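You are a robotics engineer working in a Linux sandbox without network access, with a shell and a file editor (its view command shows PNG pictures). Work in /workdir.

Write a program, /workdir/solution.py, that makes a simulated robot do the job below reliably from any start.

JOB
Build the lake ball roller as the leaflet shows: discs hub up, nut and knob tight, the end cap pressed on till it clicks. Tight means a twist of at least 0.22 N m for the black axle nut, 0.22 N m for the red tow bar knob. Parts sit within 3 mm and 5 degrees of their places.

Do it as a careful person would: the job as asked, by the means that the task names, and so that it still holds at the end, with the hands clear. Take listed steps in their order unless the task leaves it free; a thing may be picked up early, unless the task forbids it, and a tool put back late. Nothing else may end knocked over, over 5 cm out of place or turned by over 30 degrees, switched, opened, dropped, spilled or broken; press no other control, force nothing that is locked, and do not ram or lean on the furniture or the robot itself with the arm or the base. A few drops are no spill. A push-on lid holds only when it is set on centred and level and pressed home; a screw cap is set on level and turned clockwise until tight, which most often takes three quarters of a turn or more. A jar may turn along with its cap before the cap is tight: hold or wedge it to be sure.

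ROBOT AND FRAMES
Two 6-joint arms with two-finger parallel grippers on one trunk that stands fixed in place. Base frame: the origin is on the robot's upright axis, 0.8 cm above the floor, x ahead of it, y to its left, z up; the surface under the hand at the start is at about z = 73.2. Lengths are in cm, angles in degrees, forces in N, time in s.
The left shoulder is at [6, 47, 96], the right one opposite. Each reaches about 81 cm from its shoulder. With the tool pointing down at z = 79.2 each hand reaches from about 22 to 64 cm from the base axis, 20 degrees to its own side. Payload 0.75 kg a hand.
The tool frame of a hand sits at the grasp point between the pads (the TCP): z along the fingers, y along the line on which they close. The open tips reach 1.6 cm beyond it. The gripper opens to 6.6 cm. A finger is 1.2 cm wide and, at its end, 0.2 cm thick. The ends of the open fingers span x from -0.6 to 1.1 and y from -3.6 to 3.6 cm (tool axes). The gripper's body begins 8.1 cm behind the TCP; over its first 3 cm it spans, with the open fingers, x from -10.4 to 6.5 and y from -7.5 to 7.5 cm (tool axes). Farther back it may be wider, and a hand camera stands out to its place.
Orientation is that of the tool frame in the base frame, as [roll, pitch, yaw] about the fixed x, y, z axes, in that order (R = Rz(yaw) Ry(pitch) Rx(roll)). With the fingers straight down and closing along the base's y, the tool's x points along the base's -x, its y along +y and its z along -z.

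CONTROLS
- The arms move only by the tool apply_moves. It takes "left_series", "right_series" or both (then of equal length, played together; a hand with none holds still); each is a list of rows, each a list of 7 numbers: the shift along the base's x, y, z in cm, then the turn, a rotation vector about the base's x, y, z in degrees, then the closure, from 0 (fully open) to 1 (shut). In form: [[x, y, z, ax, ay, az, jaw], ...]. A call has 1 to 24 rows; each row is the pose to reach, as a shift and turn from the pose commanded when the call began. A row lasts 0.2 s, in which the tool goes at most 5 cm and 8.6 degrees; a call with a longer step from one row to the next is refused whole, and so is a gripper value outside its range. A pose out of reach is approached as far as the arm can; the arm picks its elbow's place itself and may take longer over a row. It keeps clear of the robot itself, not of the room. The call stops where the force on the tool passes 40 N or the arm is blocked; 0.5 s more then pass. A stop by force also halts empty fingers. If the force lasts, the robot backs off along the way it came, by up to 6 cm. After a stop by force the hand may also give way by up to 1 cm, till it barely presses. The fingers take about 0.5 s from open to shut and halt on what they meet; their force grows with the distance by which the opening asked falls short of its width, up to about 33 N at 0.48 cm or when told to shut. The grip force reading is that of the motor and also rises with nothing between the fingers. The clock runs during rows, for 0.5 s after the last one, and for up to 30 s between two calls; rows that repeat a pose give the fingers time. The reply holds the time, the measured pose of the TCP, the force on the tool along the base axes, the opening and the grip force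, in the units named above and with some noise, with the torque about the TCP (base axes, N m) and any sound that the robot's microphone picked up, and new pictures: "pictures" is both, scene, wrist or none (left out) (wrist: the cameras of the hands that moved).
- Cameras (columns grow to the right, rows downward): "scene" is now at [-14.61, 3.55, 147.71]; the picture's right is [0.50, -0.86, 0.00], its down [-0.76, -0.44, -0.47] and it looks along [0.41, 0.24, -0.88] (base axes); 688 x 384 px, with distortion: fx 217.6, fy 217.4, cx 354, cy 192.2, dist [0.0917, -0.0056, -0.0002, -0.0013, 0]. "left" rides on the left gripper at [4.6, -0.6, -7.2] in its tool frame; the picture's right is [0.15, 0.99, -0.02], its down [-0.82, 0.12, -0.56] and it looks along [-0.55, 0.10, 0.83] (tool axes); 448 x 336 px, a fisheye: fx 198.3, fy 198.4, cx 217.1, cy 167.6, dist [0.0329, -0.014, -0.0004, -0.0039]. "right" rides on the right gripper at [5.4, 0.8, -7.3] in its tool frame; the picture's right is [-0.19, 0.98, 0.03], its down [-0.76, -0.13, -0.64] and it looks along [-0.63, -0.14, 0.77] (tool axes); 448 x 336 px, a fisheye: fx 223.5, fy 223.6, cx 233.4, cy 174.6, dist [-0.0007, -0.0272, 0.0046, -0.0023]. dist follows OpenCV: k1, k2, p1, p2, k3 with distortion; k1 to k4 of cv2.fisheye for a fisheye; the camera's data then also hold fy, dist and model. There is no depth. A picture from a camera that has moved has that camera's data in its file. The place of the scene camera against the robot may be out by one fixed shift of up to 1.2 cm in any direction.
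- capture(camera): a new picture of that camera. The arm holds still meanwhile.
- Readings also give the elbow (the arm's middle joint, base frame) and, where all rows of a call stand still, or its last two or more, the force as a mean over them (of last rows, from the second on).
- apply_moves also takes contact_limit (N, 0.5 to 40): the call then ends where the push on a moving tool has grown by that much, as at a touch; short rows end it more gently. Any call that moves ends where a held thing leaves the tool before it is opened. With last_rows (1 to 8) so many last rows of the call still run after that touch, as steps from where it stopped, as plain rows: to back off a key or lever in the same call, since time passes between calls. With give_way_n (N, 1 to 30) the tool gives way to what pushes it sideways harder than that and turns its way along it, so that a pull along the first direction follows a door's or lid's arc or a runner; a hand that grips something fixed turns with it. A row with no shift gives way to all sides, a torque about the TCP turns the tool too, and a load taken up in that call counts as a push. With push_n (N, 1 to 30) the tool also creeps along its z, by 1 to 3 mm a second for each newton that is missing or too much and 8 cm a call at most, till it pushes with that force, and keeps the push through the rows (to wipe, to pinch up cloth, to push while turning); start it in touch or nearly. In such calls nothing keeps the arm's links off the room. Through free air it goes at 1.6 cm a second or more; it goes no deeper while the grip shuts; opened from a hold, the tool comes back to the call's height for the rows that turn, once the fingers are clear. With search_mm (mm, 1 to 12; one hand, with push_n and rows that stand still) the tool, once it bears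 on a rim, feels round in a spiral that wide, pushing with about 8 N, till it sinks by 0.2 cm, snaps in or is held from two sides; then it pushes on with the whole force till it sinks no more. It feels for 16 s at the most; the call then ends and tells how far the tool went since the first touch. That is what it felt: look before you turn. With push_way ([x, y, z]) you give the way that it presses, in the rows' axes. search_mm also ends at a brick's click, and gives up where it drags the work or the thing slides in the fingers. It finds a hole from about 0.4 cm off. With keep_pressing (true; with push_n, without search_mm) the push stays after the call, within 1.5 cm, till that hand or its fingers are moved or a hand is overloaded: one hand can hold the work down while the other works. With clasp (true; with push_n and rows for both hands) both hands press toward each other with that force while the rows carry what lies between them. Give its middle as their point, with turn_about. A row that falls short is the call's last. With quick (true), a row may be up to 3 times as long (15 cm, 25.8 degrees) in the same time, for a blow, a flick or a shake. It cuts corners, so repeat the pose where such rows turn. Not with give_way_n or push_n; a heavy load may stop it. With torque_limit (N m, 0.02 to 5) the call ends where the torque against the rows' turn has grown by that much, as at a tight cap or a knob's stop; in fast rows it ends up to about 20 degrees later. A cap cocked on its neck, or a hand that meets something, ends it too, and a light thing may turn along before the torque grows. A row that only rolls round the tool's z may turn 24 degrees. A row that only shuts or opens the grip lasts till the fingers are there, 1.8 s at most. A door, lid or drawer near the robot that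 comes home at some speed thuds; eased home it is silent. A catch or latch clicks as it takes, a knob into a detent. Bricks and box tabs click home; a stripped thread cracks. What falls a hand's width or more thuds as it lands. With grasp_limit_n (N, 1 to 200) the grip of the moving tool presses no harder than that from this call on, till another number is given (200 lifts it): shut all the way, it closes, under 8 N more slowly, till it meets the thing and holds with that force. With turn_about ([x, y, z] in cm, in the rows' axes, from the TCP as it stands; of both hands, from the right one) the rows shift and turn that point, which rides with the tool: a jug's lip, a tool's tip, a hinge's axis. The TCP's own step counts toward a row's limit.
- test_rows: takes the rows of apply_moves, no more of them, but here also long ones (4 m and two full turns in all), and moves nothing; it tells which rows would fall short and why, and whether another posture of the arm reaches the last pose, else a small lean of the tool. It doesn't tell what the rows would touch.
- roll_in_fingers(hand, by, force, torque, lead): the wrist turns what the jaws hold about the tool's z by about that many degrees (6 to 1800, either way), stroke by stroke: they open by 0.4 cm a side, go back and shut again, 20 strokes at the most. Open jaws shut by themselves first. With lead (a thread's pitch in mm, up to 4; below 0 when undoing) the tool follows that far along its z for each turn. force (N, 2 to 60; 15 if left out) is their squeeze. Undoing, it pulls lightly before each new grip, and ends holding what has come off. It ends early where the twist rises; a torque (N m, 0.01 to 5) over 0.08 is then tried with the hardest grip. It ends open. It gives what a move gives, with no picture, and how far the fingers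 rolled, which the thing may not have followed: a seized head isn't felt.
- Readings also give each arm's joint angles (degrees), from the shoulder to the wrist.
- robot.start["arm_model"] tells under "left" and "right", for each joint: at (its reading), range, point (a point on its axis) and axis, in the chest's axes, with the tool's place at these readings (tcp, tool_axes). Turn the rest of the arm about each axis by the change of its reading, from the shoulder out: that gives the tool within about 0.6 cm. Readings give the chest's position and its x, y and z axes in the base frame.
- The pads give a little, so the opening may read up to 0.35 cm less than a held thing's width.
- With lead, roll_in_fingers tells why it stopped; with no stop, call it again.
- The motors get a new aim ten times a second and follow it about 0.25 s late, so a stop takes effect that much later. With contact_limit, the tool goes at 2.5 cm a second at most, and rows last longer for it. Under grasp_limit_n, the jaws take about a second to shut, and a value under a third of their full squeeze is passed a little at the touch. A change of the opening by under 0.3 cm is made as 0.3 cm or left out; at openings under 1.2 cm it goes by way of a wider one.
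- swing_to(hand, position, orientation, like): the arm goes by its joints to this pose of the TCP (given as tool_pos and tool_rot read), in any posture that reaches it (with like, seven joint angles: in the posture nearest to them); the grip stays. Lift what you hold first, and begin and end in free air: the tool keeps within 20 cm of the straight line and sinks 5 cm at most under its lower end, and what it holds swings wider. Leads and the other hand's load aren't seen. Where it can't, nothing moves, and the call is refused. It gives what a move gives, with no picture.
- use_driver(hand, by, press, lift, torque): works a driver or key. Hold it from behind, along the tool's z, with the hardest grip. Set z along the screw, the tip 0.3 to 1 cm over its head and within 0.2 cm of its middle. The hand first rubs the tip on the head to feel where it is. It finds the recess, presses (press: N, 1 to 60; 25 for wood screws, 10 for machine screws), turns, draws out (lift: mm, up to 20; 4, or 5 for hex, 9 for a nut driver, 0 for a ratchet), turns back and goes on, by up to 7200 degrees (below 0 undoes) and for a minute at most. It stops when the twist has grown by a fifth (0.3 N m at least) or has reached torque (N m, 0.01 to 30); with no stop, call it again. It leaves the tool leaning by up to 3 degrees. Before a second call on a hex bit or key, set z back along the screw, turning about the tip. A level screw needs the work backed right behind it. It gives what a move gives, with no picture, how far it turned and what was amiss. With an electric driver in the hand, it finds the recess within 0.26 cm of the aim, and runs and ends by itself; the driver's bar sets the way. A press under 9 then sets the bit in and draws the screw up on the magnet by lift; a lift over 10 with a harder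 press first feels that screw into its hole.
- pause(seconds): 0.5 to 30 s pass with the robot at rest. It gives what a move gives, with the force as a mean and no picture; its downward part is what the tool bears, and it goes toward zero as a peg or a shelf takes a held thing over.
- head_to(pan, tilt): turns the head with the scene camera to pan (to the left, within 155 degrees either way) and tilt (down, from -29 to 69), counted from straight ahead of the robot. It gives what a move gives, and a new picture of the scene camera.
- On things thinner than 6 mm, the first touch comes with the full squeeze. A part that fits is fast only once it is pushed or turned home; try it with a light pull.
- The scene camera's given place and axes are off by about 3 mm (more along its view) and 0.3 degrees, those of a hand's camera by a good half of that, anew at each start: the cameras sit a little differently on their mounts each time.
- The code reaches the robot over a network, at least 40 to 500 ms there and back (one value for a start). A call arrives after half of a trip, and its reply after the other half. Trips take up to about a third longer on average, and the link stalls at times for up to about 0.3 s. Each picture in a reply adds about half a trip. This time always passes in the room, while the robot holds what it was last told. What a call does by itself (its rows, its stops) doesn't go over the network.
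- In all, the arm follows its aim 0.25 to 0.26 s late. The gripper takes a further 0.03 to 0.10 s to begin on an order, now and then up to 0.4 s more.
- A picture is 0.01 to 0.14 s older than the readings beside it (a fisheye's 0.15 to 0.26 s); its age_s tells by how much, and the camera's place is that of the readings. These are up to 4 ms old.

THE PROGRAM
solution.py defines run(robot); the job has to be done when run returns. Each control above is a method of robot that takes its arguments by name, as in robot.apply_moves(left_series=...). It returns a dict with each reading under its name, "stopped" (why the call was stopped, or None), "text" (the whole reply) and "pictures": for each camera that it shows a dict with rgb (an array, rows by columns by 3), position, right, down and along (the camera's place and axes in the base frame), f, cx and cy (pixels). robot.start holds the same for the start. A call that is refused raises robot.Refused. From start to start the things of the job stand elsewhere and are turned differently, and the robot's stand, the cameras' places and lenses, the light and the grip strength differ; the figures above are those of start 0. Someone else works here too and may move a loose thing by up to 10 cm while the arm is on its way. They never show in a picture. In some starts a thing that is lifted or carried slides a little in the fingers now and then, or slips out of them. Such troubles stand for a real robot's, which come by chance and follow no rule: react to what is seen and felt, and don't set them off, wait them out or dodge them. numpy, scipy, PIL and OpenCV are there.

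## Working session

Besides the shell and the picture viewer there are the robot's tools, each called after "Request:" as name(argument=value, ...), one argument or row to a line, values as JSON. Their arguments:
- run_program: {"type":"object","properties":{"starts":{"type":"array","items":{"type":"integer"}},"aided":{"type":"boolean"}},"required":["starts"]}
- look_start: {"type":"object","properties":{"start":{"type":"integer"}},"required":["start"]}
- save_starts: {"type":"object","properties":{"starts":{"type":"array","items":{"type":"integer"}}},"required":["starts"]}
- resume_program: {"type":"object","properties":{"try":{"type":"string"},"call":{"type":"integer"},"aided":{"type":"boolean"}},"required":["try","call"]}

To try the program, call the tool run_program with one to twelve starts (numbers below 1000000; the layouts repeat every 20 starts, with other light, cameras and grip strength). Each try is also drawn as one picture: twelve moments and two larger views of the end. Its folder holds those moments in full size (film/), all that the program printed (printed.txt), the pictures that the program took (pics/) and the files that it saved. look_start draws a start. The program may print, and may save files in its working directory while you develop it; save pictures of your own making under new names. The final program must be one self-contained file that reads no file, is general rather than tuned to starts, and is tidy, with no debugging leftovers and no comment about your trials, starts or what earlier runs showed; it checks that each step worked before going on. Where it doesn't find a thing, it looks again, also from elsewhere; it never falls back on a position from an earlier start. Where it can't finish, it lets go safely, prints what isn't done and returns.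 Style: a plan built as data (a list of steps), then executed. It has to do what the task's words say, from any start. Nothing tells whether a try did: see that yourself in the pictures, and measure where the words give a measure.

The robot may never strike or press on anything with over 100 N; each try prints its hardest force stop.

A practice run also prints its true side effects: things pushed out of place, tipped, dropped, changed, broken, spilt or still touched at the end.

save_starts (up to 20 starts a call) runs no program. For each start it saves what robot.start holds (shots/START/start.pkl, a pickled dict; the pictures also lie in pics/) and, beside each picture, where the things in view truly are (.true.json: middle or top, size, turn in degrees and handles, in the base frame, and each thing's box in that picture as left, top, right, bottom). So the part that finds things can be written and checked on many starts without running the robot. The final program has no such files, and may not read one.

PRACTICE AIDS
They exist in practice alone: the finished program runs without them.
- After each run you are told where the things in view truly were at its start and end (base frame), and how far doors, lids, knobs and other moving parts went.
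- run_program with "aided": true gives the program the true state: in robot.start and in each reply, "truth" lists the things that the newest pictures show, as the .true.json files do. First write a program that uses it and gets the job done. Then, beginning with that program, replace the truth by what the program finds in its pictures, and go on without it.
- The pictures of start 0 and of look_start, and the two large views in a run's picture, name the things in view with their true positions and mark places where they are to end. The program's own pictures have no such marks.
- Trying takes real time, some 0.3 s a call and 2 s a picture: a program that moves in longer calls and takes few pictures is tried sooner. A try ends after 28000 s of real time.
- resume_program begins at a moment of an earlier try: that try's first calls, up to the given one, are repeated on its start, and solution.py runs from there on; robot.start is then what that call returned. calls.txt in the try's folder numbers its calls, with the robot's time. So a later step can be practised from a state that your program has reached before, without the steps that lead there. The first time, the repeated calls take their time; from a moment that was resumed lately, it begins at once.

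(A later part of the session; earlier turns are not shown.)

```bash
cd /workdir && cat src/f_bench.py
```

```text
# ---------------------------------------------------------------------------------------------
# The bench: looking round, picking up and putting down
# ---------------------------------------------------------------------------------------------

SHOULDER = 22.5                 # height at which the rods narrow to their threaded tips
BAR_TOP = SHOULDER + BAR.height
CAP_DEPTH = 0.85                # how far the tip goes into the cap
THREAD, PITCH = 0.75, 0.125     # way of a nut from the start of its thread to its seat, and in one turn
DETOUR = 130                    # cost of a grasp that only serves to put the part elsewhere
# Cost of each lean of a grasp; at the first, the hand's camera looks down along the part.
LEANS = {35: 0, 40: 25, 28: 35, 43.5: 50, 48: 60, 20: 80,
         10: 140, 0: 145, -15: 155, -30: 165, -40: 175, -50: 190, -58: 240}
PARKED = {'left': pose_of([18, 62, 112], leaning(220, 0)), 'right': pose_of([20, -52, 112], leaning(180, 0))}
OUTLOOKS = {                    # x, y, azimuth and lean of the survey's pictures
    'right': [(42, -26, 180, 0), (36, -8, 100, 25), (42, -30, 0, 30), (38, -18, -50, 20)],
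    'left': [(42, 58, 180, 0), (42, 14, 180, 0), (34, 2, -100, 20), (42, 28, -55, 30), (44, 50, -30, 30),
             (40, 64, 60, 30), (42, 36, 30, 30), (38, 14, 0, 25)],
}
ROBOT = [post((-10, 0), 0, 83.8, 0, 56.4, 140), post((-10, 0), 0, 92, 0, 48, 130)]


@dataclass(eq=False)
class Rod:
    """One of the frame's two upright rods."""
    name: str
    along: float                # its place on the frame
    top: float
    stack: list = field(default_factory=list)       # its parts, each with the height of its foot
    offset: np.ndarray = field(default_factory=lambda: np.zeros(3))
    sighted: bool = False
    flats: float = 0.0          # azimuth at which the fingers take its nut
    pad: np.ndarray = None      # point of the tool that is on its axis while turning or pressing
    turns: float = 0.0

    @property
    def level(self):
        """Height of the stack's top."""
        return self.stack[-1][1] + self.stack[-1][0].height if self.stack else 0.8


@dataclass
class Load:
    """A part in the fingers."""
    kind: Kind
    pose: np.ndarray            # in the tool's frame
    width: float                # of the fingers on it
    home: tuple = None          # place, height of the stand and azimuth at which it was taken
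    bank: float = 0.0           # sideways tilt at which it is carried, to reach farther

    @classmethod
    def usual(cls, kind, lean):
        return cls(kind, np.linalg.inv(grasp_pose(kind, np.zeros(3), 0, lean)), kind.span)

    @classmethod
    def between_pads(cls, kind, pose, width):
        """The pads set a part's axis square to the line on which they close."""
        axis, top = pose[:3, 2], carry(pose, kind.height * UP)
        return cls(kind, turned(pose, np.cross(axis, axis * [1, 0, 1]) / DEG, top), width)

    @property
    def foot(self):
        return self.pose[:3, 3]

    @property
    def lean(self):
        """The tool's lean at which the part is upright."""
        return np.arctan2(self.pose[0, 2], -self.pose[2, 2]) / DEG

    @property
    def points(self):
        body = self.kind.body
        outline = lattice((-7.6, 7.6), (-2, 2), (0, 0.8)) if self.kind is BAR else body[::1 + len(body) // 40]
        return carry(self.pose, outline)

    def tipped(self, turn):
        """A fallen part as it will be when the hand's lean has changed by this turn."""
        kind, axes = self.kind.rises_to, leaning(0, self.lean + turn).T @ rot_z(180 * (turn < 0))
        return Load(kind, pose_of(carry(self.pose, self.kind.pivot * UP) - kind.pivot * axes[:, 2], axes), self.width)

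    def tool_at(self, foot, azimuth):
        axes = rot(self.bank * rot_z(azimuth)[:, 0]) @ leaning(azimuth, self.lean)
        return pose_of(foot - axes @ self.foot, axes)


@dataclass
class Grasp:
    """A way to take a thing from the table or to set it down."""
    cost: float = np.inf
    hand: Hand = None
    thing: Thing = None
    azimuth: float = 0.0
    lean: float = 0.0
    room: float = 0.0
    final: bool = False         # whether the part can be fitted, or a fallen one raised, as it is then held

    def __lt__(self, other):
        return self.cost < other.cost

    @property
    def skew(self):
        """Angle between the fingers and the flat sides of the part."""
        period = self.thing.kind.period
        return wrap(self.azimuth - self.thing.yaw, period) if period else 0.0

    @property
    def tipping(self):
        """The change of lean that raises a fallen part; 0 if the table leaves no room for it."""
        kind = self.thing.kind
        senses = (1, -1) if kind.ends_alike else [np.sign(np.cos((self.azimuth - self.thing.yaw) * DEG))]
        turns = [sense * min(kind.tilt, 90) for sense in senses]
        return next((turn for turn in turns if -50 <= self.lean + turn <= 41 and abs(self.skew) < 1), 0)


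def grasp_pose(kind, foot, azimuth, lean):
    """Tool pose at which the part's axis runs through the lowest corner of the pads."""
    axes, side = leaning(azimuth, lean), np.sign(lean)
    forward = side * np.interp(abs(lean), [0, 25], [-0.55, 0.15])
    height = max(kind.grip, min(kind.height - 0.7, 1.8)) if lean < -52 else kind.grip
    return pose_of(foot + height * UP + forward * rot_z(azimuth)[:, 0] - axes @ [0.45 - 0.55 * side, 0, 1.6], axes)


def opening(kind, room=1.0):
    return min(Hand.OPEN, kind.span + 1.2 + min(room, 1.0) + (kind is BAR))


def strain(q):
    """A cost for postures near the joints' ends, a stretched elbow or a straight wrist."""
    left = np.minimum(q - Arm.LOW, Arm.HIGH - q)
    return float(np.maximum(0, [20, 12, 28, 20, 24, 15] - left) @ [1, 1, 2, 1, 2, 1])


def cramp(room):
    """A cost for having little room."""
    return 60 / min(room, 3) ** 2 if room > 0.15 else np.inf


def blocks(kind, place, foot, yaw):
    if kind.period == 180:
        return [post(place, 0, foot + kind.height, yaw, *2 * abs(kind.body[:, :2]).max(0))]
    if kind in (ORANGE, GREEN):
        return [post(place, kind.radius, foot + 0.4), post(place, kind.span / 2, foot + kind.height)]
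    return [post(place, kind.radius, foot + kind.height)]


class Bench:
    """Both hands and all that is on the table."""

    def __init__(self, robot):
        self.robot = robot
        self.left, self.right = Hand(robot, 'left'), Hand(robot, 'right')
        self.map = Map([self.left.arm, self.right.arm])
        self.rods = {'axle': Rod('axle', 2.88, 26.6), 'tow bar': Rod('tow bar', 2.88 - ROD_SPAN, 24.8)}
        self.frame, self.walls, self.stands, self.ground = None, [], [], None
        self.upset = set()      # names of the parts that may have fallen over
        self.missed = []        # places and azimuths at which nothing was got hold of
        self.awkward = {}       # by kind and lean: the extra cost of fitting a part that is held so

    def on_rod(self, rod, height):
        return carry(self.frame, [rod.along, 0, 0]) * (1 - UP) + (self.map.table + height) * UP + rod.offset

    def seat(self, rod, kind, height):
        """Pose of a part on a rod; the side bar goes on both."""
        axle, tow = (self.on_rod(each, height) for each in self.rods.values())
        if kind is BAR:
            return pose_of((axle + tow) / 2, rot_z(heading(axle - tow)))
        return pose_of(self.on_rod(rod, height), rot_z(rod.flats))

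    def wanted(self, kind):
        """How many parts of a kind are neither fitted nor in a hand."""
        used = [part for rod in self.rods.values() for part, _ in rod.stack]
        used += [hand.load.kind for hand in (self.left, self.right) if hand.load]
        return max(kind.count - sum(part.name == kind.name for part in used), 0)

    def loose(self, *kinds):
        return [thing for kind in kinds or PARTS for thing in self.map.present(kind)[:self.wanted(kind)]]

    def thing_posts(self, thing):
        return blocks(thing.kind, thing.place, self.map.table + thing.rest, thing.yaw)

    def work_posts(self, skip=None):
        """The frame and what is on it. Of the rod to be skipped, only the wide and the low parts."""
        table, yaw = self.map.table, heading(self.frame[:, 0])
        posts = [post(self.frame[:, 3], 0, table + 1.6, yaw, 27, 3)]
        for rod in self.rods.values():
            if rod is not skip:
                posts.append(post(self.on_rod(rod, 0), 0.75, table + rod.top + 0.3))
            for kind, level in rod.stack:
                if rod is not skip or level < rod.level - 3 or kind.radius > 5:
                    posts += blocks(kind, self.seat(rod, kind, 0)[:, 3], table + level, yaw)
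        return posts

    def roller_posts(self):
        """The room that the finished roller takes."""
        axle, tow = (self.on_rod(rod, 0) for rod in self.rods.values())
        table = self.map.table
        return [post(axle, ORANGE.radius, table + 20),
                post((axle + tow) / 2, 0, table + 25, heading(axle - tow), *BAR_SIZE)]

    def posts(self, skip=None):
        if self.frame is None:
            return ROBOT + [post((60, 20), 0, self.map.table + 28, 0, 44, 110)]
        posts, loose = ROBOT + self.walls + self.work_posts(skip), self.loose()
        for thing in self.map.things:
            if thing.there and thing is not skip and (thing in loose or thing.credit > 0.8 and thing.kind is not CLAMP):
                posts += self.thing_posts(thing)
        return posts

    def go(self, hand, pose, **options):
        goal, load = hand.posture(pose), hand.load
        width, points = (load.width, load.points) if load else (hand.OPEN, ())
        hand.travel(goal, Space(hand.arm, self.posts() + self.stands, self.map.table, width, points), **options)

    def park(self, hand):
        if np.linalg.norm(hand.pose[:3, 3] - PARKED[hand.name][:3, 3]) > 4:
            self.go(hand, PARKED[hand.name])

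    def take_in(self, view):
        kinds = [kind for kind in KINDS + FALLEN if kind.name in self.upset or self.wanted(kind) and not kind.tilt]
        if view.looks_down:
            self.map.add(view, kinds, [] if self.frame is None else self.work_posts()[1:])
        else:
            view.sort_colours(self.map.table)
        return view

    def look(self, hand, pose):
        self.go(hand, pose, hold=2, picture=True)
        return self.take_in(hand.view())

    def view(self, hand):
        view = hand.view()
        view.sort_colours(self.map.table)
        return view

    def look_round(self, enough=lambda: False):
        """Pictures from the head and from both hands, all over the table or until there are enough."""
        for hand in (self.left, self.right):
            hand.jaw = 0
            self.park(hand)
        scene = self.take_in(View(self.robot.head_to(pan=18, tilt=52)['pictures']['scene']))
        for hand in (self.right, self.left):
            for x, y, azimuth, lean in OUTLOOKS[hand.name]:
                if not enough():
                    self.look(hand, pose_of([x, y, 110], leaning(azimuth, lean)))
            self.park(self.right)
        return scene

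    def survey(self):
        """Finds the frame, the parts and what else is in the way. The table reaches at least as far as the parts."""
        for hand in (self.left, self.right):
            hand.regain()
        scene = self.look_round()
        if self.map.frame() is None:
            raise Trouble('the frame is not found')
        self.frame = self.map.frame()
        self.walls, self.stands = self.find_walls(scene), self.guess_stands()
        sure = [thing for thing in self.loose(*KINDS) if thing.credit > 1]
        feet = [ring(1.5 if t.kind is BAR else t.kind.radius, 0)[:, :2] + t.place for t in sure]
        self.ground = cv2.convexHull(np.vstack(feet).astype('f4'))

    def find_walls(self, scene):
        """The leaflet and the walls: wide, light areas that hide the table's wood behind the frame and the parts."""
        xs, ys = np.arange(self.frame[0, 3] + 9, 110), self.frame[1, 3] + np.arange(-16, 104)
        spots = np.stack(np.meshgrid(xs, ys, [self.map.table]), -1)[:, :, 0]
        hidden = scene.sample(~scene.wood & ~scene.colours['black'][-1], scene.project(spots)) > 0.5
        for thing in self.loose():
            hidden &= np.linalg.norm(spots[..., :2] - thing.place, axis=2) > thing.kind.radius + 1
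        hidden = cv2.morphologyEx(hidden.astype('u1'), cv2.MORPH_CLOSE, np.ones((3, 3)))
        hidden = cv2.morphologyEx(hidden, cv2.MORPH_OPEN, np.ones((15, 15)))
        bands = []
        for y, front in [(y, xs[row.argmax()]) for y, row in zip(ys, hidden) if row.any()]:
            if not bands or y - bands[-1][-1][1] > 1.5 or abs(front - bands[-1][0][0]) > 3:
                bands.append([])
            bands[-1].append((front, y))
        return [post((min(band)[0] + 20, np.mean(band, 0)[1]), 1.5, self.map.table + 29, 0, 38, len(band))
                for band in bands]

    def guess_stands(self):
        """Where the wooden stands under the side bar and the sleeves may be."""
        sleeves, table = [t.place for t in self.loose(SLEEVE)], self.map.table
        posts = [post(t.place, 2, table + BAR.rest, t.yaw, 7, 6) for t in self.loose(BAR)]
        if sleeves:
            posts.append(post(np.mean(sleeves, 0), 2, table + 3.2, heading(self.frame[:, 0]), 9, 4))
        return posts

    def grasps(self, hand, thing, posts, leans=LEANS):
        """Ways for a hand to take a thing, the best first."""
        kind, foot = thing.kind, self.map.pose(thing)[:3, 3]
        space = Space(hand.arm, posts, self.map.table, opening(kind, 0.3))
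        stands = [[*p[:-1], 1e3] for p in self.stands if not thing.rest]
        tried = [azimuth for place, azimuth in self.missed if gap(foot, place) < 1.5]
        options = [Grasp()]
        for lean in leans:
            least = LEANS.get(lean, 0)
            if kind.tilt or hand is self.right:
                least = 0.4 * least + DETOUR * (not kind.tilt)
            else:
                least += self.awkward.get((kind, lean), 0)
            for azimuth in thing.yaw + np.arange(0, 360, 6) if least + 20 < min(options).cost else ():
                grasp, tool = Grasp(least, hand, thing, azimuth, lean), grasp_pose(kind, foot, azimuth, lean)
                low = hand.arm.joints(tool) if abs(grasp.skew) < 25 else None
                high = None if low is None else hand.arm.joints(shifted(tool, 6 * UP))
                if high is None:
                    continue
                if abs(grasp.skew) > 1 or kind.tilt and not grasp.tipping:
                    grasp.cost = max(least, DETOUR) + 20 + 2 * abs(grasp.skew)
                grasp.final = grasp.cost < DETOUR
                if stands:
                    grasp.cost += 25 * max(0, 1 - distances(carry(tool, space.points[:24]), stands).min())
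                grasp.cost += max(strain(low), strain(high)) + 0.2 * effort(high, hand.q)
                grasp.cost += 150 * sum(abs(wrap(azimuth - each)) < 25 for each in tried)
                if grasp.cost < min(options).cost + 30:
                    grasp.room = min(space.clearance(q, True) for q in (low, (low + high) / 2, high))
                    grasp.cost += cramp(grasp.room)
                    options.append(grasp)
        return sorted(options)

    def best_grasp(self, thing, posts):
        best = self.grasps(self.left, thing, posts)[0]
        return best if best.cost < DETOUR else min(best, self.grasps(self.right, thing, posts)[0])

    def locate(self, grasp):
        """Looks at a thing from just above its grasp. Gives its pose and the azimuth for it, if it is as planned."""
        hand, thing, kind = grasp.hand, grasp.thing, grasp.thing.kind
        planned, skew = self.map.pose(thing), grasp.skew
        view = self.look(hand, shifted(grasp_pose(kind, planned[:3, 3], grasp.azimuth, grasp.lean), 6 * UP))
        reversed_ends = kind.tilt and not kind.ends_alike and abs(wrap(thing.yaw - heading(planned[:, 0]))) > 90
        if thing.kind is not kind or reversed_ends:
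            return None
        if kind.tilt and not view.looks_down:
            return planned, grasp.azimuth
        seen = view.inspect(kind, self.map.pose(thing), 1.3) if thing.there else None
        if seen is None and thing.there and thing.rest:
            thing.rest = 0
            seen = view.inspect(kind, self.map.pose(thing), 1.8)
        if seen is None:
            thing.there = False
            self.missed.append((thing.place, grasp.azimuth))
            self.upset.add(kind.name)
            self.take_in(hand.view())
            return None
        twist = wrap(heading(seen[:, 0]) + skew - grasp.azimuth, kind.period) if kind.period else 0
        if abs(twist) > 10 or gap(seen[:, 3], planned[:, 3]) > 0.8:
            self.map.move(thing, seen)
            return None
        return pose_of([*seen[:2, 3], self.map.table + thing.rest], seen[:3, :3]), grasp.azimuth + twist

    def close_on(self, grasp, pose, azimuth):
        """Goes down round a thing and shuts the fingers. Gives its pose between them, or None if it is not held."""
        hand, thing, kind = grasp.hand, grasp.thing, grasp.thing.kind
        tool, in_sight = grasp_pose(kind, pose[:3, 3], azimuth, grasp.lean), grasp.lean >= 0 and not kind.tilt
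        hand.way_out = shifted(tool, 6 * UP)
        hand.slide(tool)
        miss = hand.miss(tool, FINGER_TIP)
        note('down', miss)
        if np.linalg.norm(miss) > 0.8:
            return None
        resting = np.clip(miss[2], 0, max(0.4 - thing.rest - kind.grip, 0))     # the tips may be on the table
        if np.hypot(*miss[:2]) > 0.25 or abs(miss[2] - resting) > 0.2:
            hand.settle(shifted(tool, resting * UP), FINGER_TIP, 0.15)
        hand.grip(0, picture=in_sight)
        note('grip', hand.width)
        if not -0.6 < hand.width - kind.span < 0.3 + 0.05 * abs(grasp.skew):
            return None
        return self.view(hand).inspect(kind, pose, 0.9) if in_sight else pose

    def pick(self, grasp):
        """Takes a thing from the table, if it is still to be had there."""
        hand, thing, kind = grasp.hand, grasp.thing, grasp.thing.kind
        tipping, width = grasp.tipping, opening(kind, grasp.room)
        note('pick', hand.name, kind.name, thing.place, np.array([grasp.cost, grasp.azimuth, grasp.lean, grasp.room, grasp.skew, kind.tilt, tipping]))
        hand.jaw = 1 - width / hand.OPEN
        found = self.locate(grasp)
        if not found:
            return
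        pose, azimuth = found
        self.missed.append((pose[:2, 3], azimuth))
        taken = self.close_on(grasp, pose, azimuth)
        if taken is None:
            hand.grip(width)
            hand.withdraw(hold=2, picture=True)
            self.upset.add(kind.name)
            thing.there = self.take_in(hand.view()).inspect(thing.kind, self.map.pose(thing), 1.3) is not None
            return
        self.missed.pop()
        thing.there, load = False, Load.between_pads(kind, np.linalg.inv(hand.pose) @ taken, hand.width)
        hand.load = replace(load.tipped(tipping) if tipping else load, home=(pose[:2, 3], thing.rest, azimuth))
        hand.withdraw()

    def regard(self, hand):
        """Measures anew how the part sits in the fingers. Returns how far it has moved, infinite if it is not seen."""
        view, load, kind = self.view(hand), hand.load, hand.load.kind
        long = kind is BAR
        rises, pitches = np.arange(0, kind.grip - kind.height, -0.4), range(-15, 16, 3) if long else [0]
        starts = [hand.pose @ load.pose @ pose_of(rise * UP, rot_y(pitch)) for rise, pitch in product(rises, pitches)]
        pose = view.seek_face(kind.face, starts, 0.6)
        pose, support = view.fit_face(kind.face, pose, 0.5, 3 * bool(kind.period), 5 * long)
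        pose = np.linalg.inv(hand.pose) @ pose
        note('regard', (np.linalg.inv(load.pose) @ pose)[:3, 3], support, hand.width - load.width)
        if support < 0.5:
            return np.inf
        shift, top = (pose - load.pose)[:3, 3], carry(pose, kind.height * UP)
        ahead, lever = shift @ np.cross([0, 1, 0], pose[:3, 2]), (top - FINGER_TIP) @ pose[:3, 2] - 0.6
        pivoted = kind is SLEEVE and lever > 2 and abs(ahead) > 0.06
        load.pose = turned(pose, [0, np.arctan(ahead / lever) / DEG * pivoted, 0], top)
        return np.linalg.norm(shift)

    def free_spot(self, hand):
        """How to set the load down where the left hand can always take it, or else where it came from."""
        load, (place, rest, azimuth) = hand.load, hand.load.home
        options = [Grasp(2000, hand, Thing(load.kind, place, azimuth, rest), azimuth)]
        posts, later = self.posts(), self.posts() + self.roller_posts()
        spots = np.array([[x, y, self.map.table] for x in np.arange(24, 66, 1.5) for y in np.arange(-22, 80, 1.5)
                          if cv2.pointPolygonTest(self.ground, (x, y), True) > min(load.kind.radius, 2.5) + 0.5])
        room = distances(spots, [[*p[:-1], 1e3] for p in later + self.stands]).min(1) - load.kind.radius
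        reach = np.array([np.hypot(*(spots - each.arm.shoulder)[:, :2].T) for each in (self.left, hand)])
        shelter = np.minimum(distances(spots, self.roller_posts() + ROBOT).min(1), 12)
        rank = np.maximum(reach.max(0), 58) - np.minimum(reach.min(0), 30) - 3 * np.minimum(room, 5) - shelter
        rank[room < 1.2] = np.inf
        while len(options) < 25 and np.isfinite(rank.min()) and min(options).cost > 60 + DETOUR * (hand is self.right):
            spot = spots[rank.argmin()]
            rank[np.linalg.norm(spots - spot, axis=1) < 2.5] = np.inf
            thing = Thing(load.kind, spot[:2], heading(spot - self.left.arm.shoulder) + 30, 0)
            grasp = self.grasps(hand, thing, posts, [load.lean])[0]
            if grasp.cost < np.inf:
                grasp.thing.yaw = heading((load.tool_at(spot, grasp.azimuth) @ load.pose)[:, 0])
                again = self.grasps(self.left, grasp.thing, later, list(LEANS)[:5])[0]
                grasp.cost += again.cost + 500 * (not again.final)
            options.append(grasp)
        return min(options)

    def put_down(self, hand):
        hand.load.bank = 0
        load, grasp = hand.load, self.free_spot(hand)
        spot = self.map.pose(grasp.thing)[:3, 3]
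        in_sight = load.lean > 0 and not load.kind.tilt
        self.go(hand, load.tool_at(spot + 5 * UP, grasp.azimuth), picture=in_sight)
        if in_sight:
            self.regard(hand)
        hand.way_out = load.tool_at(spot + 6 * UP, grasp.azimuth)
        hand.slide(load.tool_at(spot - 0.1 * UP, grasp.azimuth), 1.5, learn=False)
        placed = hand.pose @ load.pose
        note('put', spot, placed[:3, 3], np.array([grasp.cost, grasp.azimuth, grasp.room]))
        hand.release(opening(load.kind, grasp.room))
        self.map.move(grasp.thing, placed)
        hand.withdraw()

    def choose(self, things):
        """The best grasp of one of these things or, where there is none, of the neighbour that may be in the way."""
        best = min(self.best_grasp(thing, self.posts(thing)) for thing in things)
        if best.cost > 600:
            fixed = ROBOT + self.walls + self.work_posts()
            free = min(self.best_grasp(thing, fixed) for thing in things)
            if free.cost > best.cost - 200 or free.cost == np.inf:
                return best
            tool = grasp_pose(free.thing.kind, self.map.pose(free.thing)[:3, 3], free.azimuth, free.lean)
            points = carry(tool, hand_points(opening(free.thing.kind)))
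            neighbour = min((t for t in self.loose() if t is not free.thing), default=free.thing,
                            key=lambda thing: distances(points, self.thing_posts(thing)).min())
            return min(best, self.best_grasp(neighbour, self.posts(neighbour)))
        return best

    def shift(self, grasp):
        """Moves a thing to a better place."""
        if grasp.hand is self.right:
            self.park(self.left)
        self.pick(grasp)
        if grasp.hand.load:
            self.put_down(grasp.hand)
        self.park(self.right)

    def make_room(self):
        """Moves parts away from where the growing roller would bar the way to them."""
        fixed = ROBOT + self.walls + self.work_posts()

        def hemmed(thing):
            later = self.best_grasp(thing, fixed + self.roller_posts()).cost
            return later > DETOUR and later > self.best_grasp(thing, fixed).cost + 60

        known = {}
        for _ in range(12):
            known.update({thing: hemmed(thing) for thing in self.loose() if thing not in known})
            things = [thing for thing in self.loose() if known[thing]]
            grasp = self.choose(things) if things else Grasp()
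            if grasp.cost == np.inf:
                return
            self.shift(grasp)

    def fetch(self, kind):
        """Gets a part of this kind into the left hand."""
        for _ in range(10):
            if not self.loose(kind):
                self.upset.add(kind.name)
                self.look_round(lambda: any(thing.credit > 1.5 and thing.nearest < 50 for thing in self.loose(kind)))
            if not self.loose(kind):
                raise Trouble(f'no {kind.name} is found')
            grasp = self.choose(self.loose(kind))
            if grasp.cost == np.inf:
                for thing in self.loose(kind):
                    thing.there = False
                raise Trouble(f'the {kind.name} is out of reach')
            if grasp.final and grasp.thing.kind is kind:
                self.pick(grasp)
            else:
                self.shift(grasp)
            if self.left.load:
                return self.left.load
        raise Trouble(f'the {kind.name} cannot be picked up')
```

```bash
cd /workdir && cat src/b_vision.py
```

```text
# ---------------------------------------------------------------------------------------------
# Vision: outlines of known shapes are fitted to the pictures
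# ---------------------------------------------------------------------------------------------

@dataclass(frozen=True, eq=False)
class Kind:
    """A kind of thing as it stands or lies, with the middle of its foot at the origin."""
    name: str
    colour: str
    count: int
    radius: float
    height: float
    body: np.ndarray            # corners of the convex piece that shows in its colour
    face: tuple = ()            # contours that show from close above
    span: float = 0.0           # width at which the fingers take it
    grip: float = 0.0           # height of the fingertips on it
    period: float = 0.0         # turn that brings it onto itself, where it is not round
    rest: float = 0.0           # height of the stand that it starts on
    pivot: float = 1.2          # height at which it is held to be tipped
    tilt: float = 0.0           # how far it has fallen over, toward its x
    rises_to: 'Kind' = None     # how it is after it has been tipped back once
    ends_alike: bool = True

    @property
    def middle(self):
        return (self.body.min(0) + self.body.max(0)) / 2


def drum(radius, *heights):
    return np.vstack([ring(radius, z) for z in heights])


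def washer(outer, inner, z):
    return ring(outer, z, 48), ring(inner, z, 32)


def star(z):
    """Six rounded lobes, one of them along y."""
    lobes = 1.42 + 0.33 * np.sin(np.arange(72) * np.pi / 12) ** 2
    return ring(1, z, 72) * np.c_[lobes, lobes, np.ones(72)]


ROD_SPAN, CLAMP_SPAN, BAR_SIZE = 9.3, 23.3, (15.2, 4)
DISC = dict(radius=5.5, height=1.7, body=drum(5.5, 0.05, 0.4), face=washer(1.6, 0.65, 1.7), span=3.2, grip=0.6)
STAR = dict(radius=1.75, height=2.1, body=np.vstack([star(0.9), star(1.9)]), span=3.25, grip=0.7, period=60,
            pivot=1.4, ends_alike=False)
BAR_EDGES = block(*BAR_SIZE, 0.8)[[[0, 1], [1, 3], [3, 2], [2, 0]]]
BAR_FACE = (*(ring(0.45, 0.8, 24) + [x, 0, 0] for x in (-ROD_SPAN / 2, ROD_SPAN / 2)),
            np.vstack([np.linspace(a, b, 12)[1:-1] for a, b in BAR_EDGES]))

ORANGE = Kind('orange disc', 'warm', 2, **DISC)
GREEN = Kind('green disc', 'green', 3, **DISC)
BUSH = Kind('white bush', 'white', 2, 1.4, 1.2, drum(1.4, 1.2), washer(1.4, 0.63, 1.2), 2.8, 0.2)
SPACER = Kind('black spacer', 'black', 4, 1.2, 2.6, drum(1.17, 0, 2.6), washer(1.2, 0.68, 2.6), 2.4, 0.7)
BOBBIN = Kind('yellow bobbin', 'yellow', 1, 1.7, 2.4, drum(1.7, 0, 2.4), washer(1.7, 0.65, 2.4), 3.4, 0.2)
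SLEEVE = Kind('grey sleeve', 'grey', 2, 1.0, 9.55, drum(0.97, 0.1, 9.45), washer(1.0, 0.68, 9.55), 2.0, 6.0,
              rest=1.0, pivot=4.78)
BAR = Kind('side bar', 'white', 1, 7.9, 0.8, block(*BAR_SIZE, 0.8), BAR_FACE, 4.0, 0.05, period=180, rest=1.5)
NUT = Kind('black axle nut', 'black', 1, face=(star(2.0), ring(0.35, 2.1, 20)), **STAR)
KNOB = Kind('red tow bar knob', 'warm', 1, face=(star(2.0),), **STAR)
CAP = Kind('blue end cap', 'blue', 1, 0.8, 1.5, drum(0.8, 0, 1.3), (ring(0.8, 1.2), ring(0.5, 1.5, 24)), 1.6, 0.3,
           pivot=1.0, ends_alike=False)
CLAMP = Kind('clamp', 'blue', 2, 2.2, 1.6, block(3.7, 2.7, 0, 1.43), period=180)
PARTS = (ORANGE, GREEN, BUSH, SPACER, BOBBIN, SLEEVE, BAR, NUT, KNOB, CAP)
KINDS = (*PARTS, CLAMP)


def fallen(kind, tilts, hidden=(), mark=0.0):
    """The ways in which a part may lie after a fall. Then its hidden corners show, and upside down a round mark."""
    ways, lobed = {0: kind}, bool(kind.period)
    for tilt in tilts:
        body = (np.vstack([kind.body, *hidden]) - kind.pivot * UP) @ (rot_y(tilt) @ rot_z(90)).T
        pivot = -body[:, 2].min() - 0.2 * lobed * (tilt == 90)
        ways[tilt] = replace(kind, body=body + pivot * UP, face=(ring(mark, kind.height),),
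                             radius=np.hypot(*body[:, :2].T).max(), height=body[:, 2].max() + pivot,
                             span=kind.span + 0.3 * lobed, grip=max(pivot - 0.55, 0.2),
                             period=kind.period if tilt == 180 else 180, rest=0, pivot=pivot, tilt=tilt,
                             rises_to=ways[max(tilt - 90, 0)], ends_alike=kind.ends_alike or tilt == 180)
    return list(ways.values())[1:]


FALLEN = (*fallen(SPACER, [90]), *fallen(BOBBIN, [90]), *fallen(SLEEVE, [90]), *fallen(BUSH, [90], [ring(1.4, 0)]),
          *fallen(NUT, [37, 90, 180], [ring(0.85, 0)], 0.6), *fallen(KNOB, [37, 90, 180], [ring(0.85, 0)], 0.6),
          *fallen(CAP, [90, 180], [ring(0.5, 1.5)], 0.12))


@dataclass
class Sighting:
    """A thing as one picture shows it."""
    kind: Kind
    pose: np.ndarray
    scale: float                # apparent size over the known one
    support: float              # share of the outline that lies on an edge
    pixel: np.ndarray
    rim: np.ndarray = None      # its outline in the picture
    quality: float = 0.0


class View:
    """One picture: its lens, its place and its colours."""

    def __init__(self, picture, arm=None, q=None):
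        self.rgb = np.asarray(picture['rgb'])
        self.size = np.array(self.rgb.shape[1::-1])
        self.focal = np.array([picture['f'], picture['fy']])
        self.centre = np.array([picture['cx'], picture['cy']])
        self.dist, self.fisheye = np.array(picture['dist'], float), picture['model'] == 'fisheye'
        axes = np.array([picture['right'], picture['down'], picture['along']], float).T
        self.given = self.pose = pose_of(picture['position'], Rotation.from_matrix(axes).as_matrix())
        self.arm, self.q = arm, q
        self.sightings, self.colours = [], {}
        self.image = self.wood = self.wood_rgb = None
        if arm:
            self.mount = np.linalg.inv(arm.read_pose(q)) @ self.given
            self.torque, self.sensitivity = arm.levers(q)[1], arm.sensitivity(q)
            self.pose = arm.true_pose(q) @ self.mount

    @property
    def eye(self):
        return self.pose[:3, 3]

    @property
    def looks_down(self):
        return self.pose[2, 2] < -0.5

    @property
    def tool(self):
        return self.pose @ np.linalg.inv(self.mount)

    def project(self, points):
        c, k = (np.asarray(points, float) - self.eye) @ self.pose[:3, :3], self.dist
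        if self.fisheye:
            r = np.hypot(c[..., :1], c[..., 1:2]) + 1e-12
            t = np.minimum(np.arctan2(r, c[..., 2:]), 1.5)
            flat = c[..., :2] / r * t * np.polyval([*k[3::-1], 1], t * t)
        else:
            n = c[..., :2] / np.maximum(c[..., 2:], 1e-3)
            r2 = np.minimum((n * n).sum(-1, keepdims=True), 5)
            flat = n * (1 + r2 * (k[0] + r2 * (k[1] + r2 * k[4])) + 2 * n @ k[3:1:-1, None]) + r2 * k[3:1:-1]
        return flat * self.focal + self.centre

    def rays(self, pixels):
        pixels = np.asarray(pixels, float)
        flat = (pixels.reshape(-1, 2) - self.centre) / self.focal
        if self.fisheye:
            r = np.linalg.norm(flat, axis=1, keepdims=True)
            t = np.minimum(r, 1.5)
            for _ in range(8):
                t = np.minimum(r / np.polyval([*self.dist[3::-1], 1], t * t), 1.5)
            ways = np.c_[unit(flat) * np.sin(t), np.cos(t)]
        else:
            flat = cv2.undistortPointsIter(flat[:, None], np.eye(3), self.dist, None, None, (3, 40, 1e-8))
            ways = unit(np.c_[flat[:, 0], np.ones(len(flat))])
        return (ways @ self.pose[:3, :3].T).reshape(*pixels.shape[:-1], 3)

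    def on_level(self, pixels, z):
        ways = self.rays(pixels)
        return self.eye + ways * ((z - self.eye[2]) / np.minimum(ways[..., 2:], -1e-3))

    def inside(self, pixels, border=2):
        return np.all((pixels >= border) & (pixels <= self.size - 1 - border), axis=-1)

    def sample(self, image, pixels):
        at = [pixels[..., 1], pixels[..., 0]]
        if image.ndim == 2:
            return map_coordinates(image.astype('f4'), at, order=1, mode='nearest')
        return np.stack([map_coordinates(image[..., i], at, order=1, mode='nearest') for i in range(3)], -1)

    def sort_colours(self, table):
        """Sorts the pixels by colour, measured against that of the table's wood."""
        self.image = cv2.GaussianBlur(self.rgb.astype('f4'), (0, 0), 0.6)
        logs = np.log(cv2.GaussianBlur(self.rgb.astype('f4'), (0, 0), 0.8) + 12)
        tone = np.dstack([logs[..., 0] - logs[..., 1], logs[..., 2] - logs[..., 1], logs @ np.float32([.3, .6, .1])])
        spots = self.project(np.stack(np.meshgrid(np.arange(24, 70.), np.arange(-35, 70.), [table]), -1).reshape(-1, 3))
        tones = self.sample(tone, spots[self.inside(spots)])
        tones = tones[(tones[:, 0] - tones[:, 1] > 0.15) & (abs(tones[:, 0] - 0.2) < 0.3) & (tones[:, 2] > 4.2)]
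        wood = np.median(tones, 0) if len(tones) > 20 else np.array([0.2, -0.3, 5.0])
        red, blue, _ = np.moveaxis(tone, 2, 0)
        redder, bluer, lighter = np.moveaxis(tone - wood, 2, 0)
        paler = (bluer - redder) / (wood[0] - wood[1])
        self.wood = (abs(redder) < 0.14) & (abs(bluer) < 0.25) & (lighter > -0.9) & (paler < 0.45)
        share = self.wood.astype('f4')
        lighter = lighter - cv2.blur(share * lighter.astype('f4'), (61, 61)) / (cv2.blur(share, (61, 61)) + 0.05)
        self.wood &= lighter > -0.5
        self.wood_rgb = np.median(self.image[self.wood], 0) if self.wood.any() else np.full(3, 128.0)
        neutral, cool = ((blue - red < level) & (red > -0.28) for level in (0.3, 0.45))
        self.colours = {
            'green': [(red < -0.3) & (blue < 0.0) & (lighter > -1.2)],
            'blue': [(blue - red > level) & (blue > -0.15) & (lighter > -1.1) & (lighter < 0)
                     for level in (0.15, 0.35)],
            'warm': [(redder > level) & (lighter > -1.1) for level in (0.14, 0.3)],
            'yellow': [(bluer < level) & (redder < 0.12) & (red > -0.2) & (lighter > -0.6)
                       for level in (-0.12, -0.3, -0.6)],
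            'black': [(lighter < level) & (red > -0.3) & (redder < 0.25) for level in (-0.35, -0.55, -0.85)],
            'white': [(paler > 0.5) & neutral & (lighter > level) for level in (-0.15, 0.12)],
            'grey': [(paler > level) & cool & (lighter < 0.2) & (lighter > -1.0) for level in (0.35, 0.6)],
        }

    def outline(self, corners, step=2.5):
        """Points around the silhouette of a convex body, with their outward normals in the picture."""
        ways = corners - self.eye
        along = unit(ways.mean(0))
        across = unit(np.cross(along, self.pose[:3, 1]))
        flat = ways @ np.c_[across, np.cross(along, across)] / np.maximum(ways @ along, 0.1)[:, None]
        hull = corners[cv2.convexHull(flat.astype('f4') * 1000, returnPoints=False)[:, 0]]
        hull = np.vstack([hull, hull[:1]])
        run = np.r_[0, np.cumsum(np.linalg.norm(np.diff(self.project(hull), axis=0), axis=1))]
        count = int(np.clip(run[-1] / step, 20, 90))
        marks = (np.arange(count) + 0.5) * run[-1] / count
        points, before, after = (np.stack([np.interp((marks + d) % run[-1], run, hull[:, i]) for i in range(3)], 1)
                                 for d in (0, -0.7, 0.7))
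        normals = unit(self.project(after) - self.project(before))[:, ::-1] * [1, -1]
        outward = ((self.project(points) - self.project(corners.mean(0))) * normals).sum()
        return points, normals * np.sign(outward)

    def edges(self, pixels, normals, reach, colour=None):
        """Nearest strong edge along each normal: its offset and strength. Given a colour, only steps out of it."""
        steps = np.arange(-reach - 1, reach + 1.01, 0.25)
        lines = pixels[:, None] + steps[:, None] * normals[:, None]
        values = self.sample(self.image, lines)
        jumps = np.linalg.norm(values[:, 6:] - values[:, :-6], axis=2)
        if colour is not None:
            unlike = np.linalg.norm(values - colour, axis=2)
            jumps = np.where(unlike[:, 6:] > unlike[:, :-6], jumps, 0)
        steps, rows = steps[3:-3], np.arange(len(pixels))
        peaks = np.pad((jumps[:, 1:-1] >= jumps[:, 2:]) & (jumps[:, 1:-1] > jumps[:, :-2]), ((0, 0), (1, 1)))
        best = np.clip((jumps * peaks * np.exp(-0.5 * (steps / reach) ** 2)).argmax(1), 1, len(steps) - 2)
        low, top, high = (jumps[rows, best + i] for i in (-1, 0, 1))
        offsets = steps[best] + 0.25 * np.clip((low - high) / (2 * (low - 2 * top + high) - 1e-9), -1, 1)
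        return offsets, top * peaks[rows, best] * self.inside(pixels)

    def fit(self, kind, pose, colour, reaches):
        """Shifts, turns and scales a thing until its outline lies on the picture's edges."""
        pose, scale = pose.copy(), 1.0
        for reach in reaches:
            middle = carry(pose, kind.middle)
            points, normals = self.outline(middle + scale * (carry(pose, kind.body) - middle))
            pixels = self.project(points)
            offsets, strength = self.edges(pixels, normals, reach, colour)
            arms = points - middle
            moves = [np.eye(3)[0], np.eye(3)[1], arms, np.cross(UP, arms) * bool(kind.period)]
            slopes = np.stack([((self.project(points + 1e-3 * m) - pixels) * normals).sum(1) * 1e3 for m in moves], 1)
            change = robust_fit(slopes, offsets, strength > 7, np.array([0.1, 0.1, 5, 3]))
            pose = pose_of(pose[:3, 3] + [*change[:2], 0], rot_z(change[3] / DEG) @ pose[:3, :3])
            scale *= 1 + change[2]
        tolerance = 0.6 + 0.02 * np.ptp(pixels, axis=0).min()
        sharp = strength > max(7, 0.12 * np.linalg.norm(self.wood_rgb - colour))
        support = np.mean(sharp & (abs(slopes @ change - offsets) < tolerance))
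        return Sighting(kind, pose, scale, support, self.project(carry(pose, kind.middle)))

    def seek_face(self, face, starts, reach):
        """Of the poses within reach of these, that at which a face's contours lie best on edges."""
        slopes = [cv2.Sobel(np.sqrt(self.image), cv2.CV_32F, *order) for order in ((1, 0), (0, 1))]
        tensor = np.dstack([(slopes[i] * slopes[j]).sum(2) for i, j in ((0, 0), (0, 1), (1, 1))])
        best = -1, starts[0]
        for start in starts:
            points, pixels, normals = self.trace(face, start)
            middle = points.mean(0)
            per_cm = self.project(middle + start[:3, :2].T / 2) - self.project(middle - start[:3, :2].T / 2)
            count = int(reach * np.linalg.norm(per_cm, axis=1).max() / 1.3)
            shifts = np.mgrid[-count:count + 1, -count:count + 1].reshape(2, -1).T * reach / max(count, 1)
            shifts = shifts[np.hypot(*shifts.T) <= reach]
            at = np.clip(np.rint(pixels + (shifts @ per_cm)[:, None]).astype(int), 0, self.size - 1)
            local = tensor[at[..., 1], at[..., 0]]
            across = np.einsum('spk,pk->sp', local, np.c_[normals[:, 0] ** 2, 2 * normals.prod(1), normals[:, 1] ** 2])
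            aligned = 2 * across / (local[..., 0] + local[..., 2] + 0.3) - 1
            score = (np.tanh(np.sqrt(abs(across)) / 5) * aligned).mean(1)
            if score.max() > best[0]:
                best = score.max(), shifted(start, start[:3, :2] @ shifts[score.argmax()])
        return best[1]

    def trace(self, face, pose):
        """Points of closed contours, their pixels and their normals in the picture."""
        points = carry(pose, np.vstack(face))
        along = np.vstack([np.roll(contour, -1, 0) - np.roll(contour, 1, 0) for contour in face]) @ pose[:3, :3].T
        pixels = self.project(points)
        return points, pixels, unit(self.project(points + 0.01 * along) - pixels)[:, ::-1] * [1, -1]

    def fit_face(self, face, pose, rise=0.0, turn=0.0, pitch=0.0):
        """Pose and support of contours fitted to the edges; they may rise, turn and pitch by about so much."""
        moved = np.zeros(5)
        stiffness = np.r_[0.1, 0.1, 2 / (np.array([rise, pitch * DEG, turn * DEG]) ** 2 + 1e-9)]
        for reach in (3, 2, 1.5, 1.5):
            points, pixels, normals = self.trace(face, pose)
            offsets, strength = self.edges(pixels, normals, reach)
            moves = [*pose[:3, :3].T, *np.cross(pose[:3, 1:3].T[:, None], points - pose[:3, 3])]
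            slopes = np.stack([((self.project(points + 1e-3 * m) - pixels) * normals).sum(1) * 1e3 for m in moves], 1)
            change = robust_fit(slopes, offsets + slopes @ moved, strength > 4, stiffness) - moved
            moved += change
            pose = pose @ pose_of(change[:3], rot([0, *change[3:] / DEG]))
        return pose, np.mean((strength > 4) & (abs(slopes @ change - offsets) < 0.9))

    def seek_tip(self, guess, reach):
        """Middle of a rod's end near this point: an even disc that stands out. None if there is none."""
        shifts = np.mgrid[-reach:reach:0.02, -reach:reach:0.02, :1].reshape(3, -1).T
        middles = guess + shifts[np.linalg.norm(shifts, axis=1) <= reach]
        disc, around = (np.sqrt(self.sample(self.image, self.project(middles[:, None] + points)))
                        for points in (np.vstack([ring(0.1, 0, 8), ring(0.23, 0, 24)]), ring(0.37, 0)))
        shade = disc.mean(1, keepdims=True)
        uneven, contrast = (np.linalg.norm(values - shade, axis=2) for values in (disc, around))
        score = np.tanh(contrast / (0.6 + 4 * uneven.mean(1, keepdims=True))).mean(1)
        note('tip', middles[score.argmax()] - guess, score.max())
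        return middles[score.argmax()] if score.max() > 0.5 else None

    def inspect(self, kind, pose, reach):
        """Exact pose of a part that stands near this one, from its top face; None if it is not there."""
        if kind.tilt:
            sighting = self.confirm(kind, pose, 4.0, on_wood=False)
            return sighting and sighting.pose
        turns = {60: range(-20, 31, 10), 180: range(-24, 25, 3)}.get(kind.period, (0,))
        pose = self.seek_face(kind.face, [pose @ pose_of(0, rot_z(turn)) for turn in turns], reach)
        pose, support = self.fit_face(kind.face, pose, 0.1, 10 * bool(kind.period))
        note('inspect', kind.name, pose[:3, 3], support)
        return pose if support > 0.58 else None

    def shows(self, kind, pose):
        """Whether a part's upper rim shows near this pose, with the part's colour inside it."""
        rim = kind.body[kind.body[:, 2] == kind.body[:, 2].max()]
        pose, support = self.fit_face([rim], self.seek_face([rim], [pose], 0.5), 0.05)
        within, around = (carry(pose, rim * [size, size, 1]) for size in (0.8, 2.2))
        near = self.project(within[(within - pose[:3, 3]) @ ((self.eye - pose[:3, 3]) * (1 - UP)) > 0])
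        bright = self.image.max(2)
        dark = bright < 0.72 * np.median(self.sample(bright, self.project(around)))
        masks = [dark] if kind.colour == 'black' else self.colours[kind.colour]
        share = max(self.sample(mask, near).mean() for mask in masks)
        note('shows', kind.name, support, float(share))
        return share > 0.5 and (support > 0.65 or kind.radius < 5)

    def confirm(self, kind, pose, reach, on_wood=True):
        """Fits a thing from a first guess; None unless shape, size and colour agree and it stands on wood."""
        rim = self.project(self.outline(carry(pose, kind.body))[0])
        if self.inside(rim).mean() < 0.6:
            return None
        within = inward(rim)
        owned = self.sample(self.colours[kind.colour][0], within) > 0.5
        if owned.mean() < 0.3:
            return None
        colour = np.median(self.sample(self.image, within[owned]), 0)
        turns = (0, 20, 40) if kind.period == 60 else (0,)
        if 0 < kind.tilt < 180 and kind.radius < 3:
            turns = range(0, 180 if kind.ends_alike else 360, 30)
        starts = [turned(pose, turn * UP, carry(pose, kind.middle)) for turn in turns]
        fits = [self.fit(kind, start, colour, (reach, reach, 2, 1.5)) for start in starts]
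        sighting = max(fits, key=lambda s: s.support)
        points, normals = self.outline(carry(sighting.pose, kind.body))
        rim = self.project(points)
        span, missized = np.sqrt(cv2.contourArea(rim.astype('f4'))), abs(np.log(max(sighting.scale, 0.1)))
        if sighting.support < 0.6 or missized > 0.07 + 1.2 / span:
            return None
        around = rim + normals * (2.5 + 0.04 * span)
        shares = np.array([[self.sample(mask, at).mean() for at in (inward(rim), around)]
                           for mask in self.colours[kind.colour]])
        wood = self.sample(self.wood, around).mean() if on_wood else 1.0
        sighting.rim = rim.astype('f4')
        sighting.quality = sighting.support + np.mean(shares @ [0.5, -1]) + 0.5 * wood - 2 * missized - 1
        if kind.tilt == 180:
            mark = np.median(self.sample(self.image, self.project(carry(sighting.pose, kind.face[0]))), 0)
            sighting.quality += 0.4 if abs(np.log((mark + 12) / (colour + 12))).max() > 0.45 else -0.4
        sighting.quality -= 0.05 * bool(kind.tilt)
        stands_out = np.any((shares[:, 0] > 0.6) & (shares[:, 1] < 0.3))
        return sighting if stands_out and wood > 0.4 and sighting.quality > 0 else None

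    def blobs(self, colour, least=6):
        for mask in self.colours[colour]:
            _, labels, stats, _ = cv2.connectedComponentsWithStats(mask.astype('u1'), connectivity=4)
            for label, (left, top, width, height, area) in enumerate(stats):
                if label and area >= least:
                    yield np.argwhere(labels[top:top + height, left:left + width] == label)[:, ::-1] + [left, top]

    def guess(self, blob, body, level):
        """Pose of an upright body whose foot is at this level and which fills the blob, and its size in pixels."""
        middle = body.mean(0)
        foot = self.on_level(blob.mean(0), level + middle[2]) - middle
        if not (15 < foot[0] < 85 and -55 < foot[1] < 95) or gap(foot, self.eye) > 1.7 * (self.eye[2] - level):
            return None
        yaw = 90
        if np.ptp(body[:, 0]) > 2 * np.ptp(body[:, 1]):
            spots = self.on_level(blob[::1 + len(blob) // 300], level + middle[2])
            yaw = heading(np.linalg.eigh(np.cov(spots[:, :2].T))[1][:, 1])
        pose = pose_of(foot, rot_z(yaw))
        shape = cv2.moments(self.project(self.outline(carry(pose, body))[0]).astype('f4'))
        if not 0.3 * shape['m00'] < len(blob) < 2 * shape['m00']:
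            return None
        centre = np.array([shape['m10'], shape['m01']]) / shape['m00']
        return shifted(pose, foot + middle - self.on_level(centre, level + middle[2])), np.sqrt(shape['m00'])

    def find(self, kinds, table, expected=()):
        """Things of these kinds that are on the table; expected ones are (kind, pose)."""
        found = list(filter(None, (self.confirm(kind, pose, 2.5) for kind, pose in expected)))
        clues = [(kind, kind.colour, kind.body) for kind in kinds]
        clues += [(SLEEVE, 'black', SLEEVE.face[1])] * (SLEEVE in kinds)
        blobs = {colour: list(self.blobs(colour)) for colour in {clue[1] for clue in clues}}
        for kind, colour, body in clues:
            for pose, span in filter(None, (self.guess(blob, body, table + kind.rest) for blob in blobs[colour])):
                sure = [s for s in found if s.kind is kind and s.quality > 0.5]
                if all(gap(s.pose[:, 3], pose[:, 3]) >= 0.5 * kind.radius for s in sure):
                    found += filter(None, [self.confirm(kind, pose, max(2.0, 0.12 * span))])
        kept = []
        for sighting in sorted(found, key=lambda s: -s.quality - 0.1 * np.log(cv2.contourArea(s.rim))):
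            if not any(overlap(sighting, other) for other in kept):
                kept.append(sighting)
        return kept


def overlap(a, b):
    shared = cv2.intersectConvexConvex(cv2.convexHull(a.rim), cv2.convexHull(b.rim))[0]
    return shared > 0.45 * min(cv2.contourArea(a.rim), cv2.contourArea(b.rim))


def inward(rim):
    return np.vstack([rim + (rim.mean(0) - rim) * share for share in (0.2, 0.35)])


def robust_fit(slopes, values, usable, stiffness, spread=0.5):
    """Least squares that gives little weight to outliers."""
    weights = usable * 1.0
    for share in (3, 2, 1, 1):
        weighted = slopes.T * weights
        result = np.linalg.solve(weighted @ slopes + np.diag(stiffness), weighted @ values)
        weights = usable / (1 + ((slopes @ result - values) / (spread * share)) ** 2)
    return result
```

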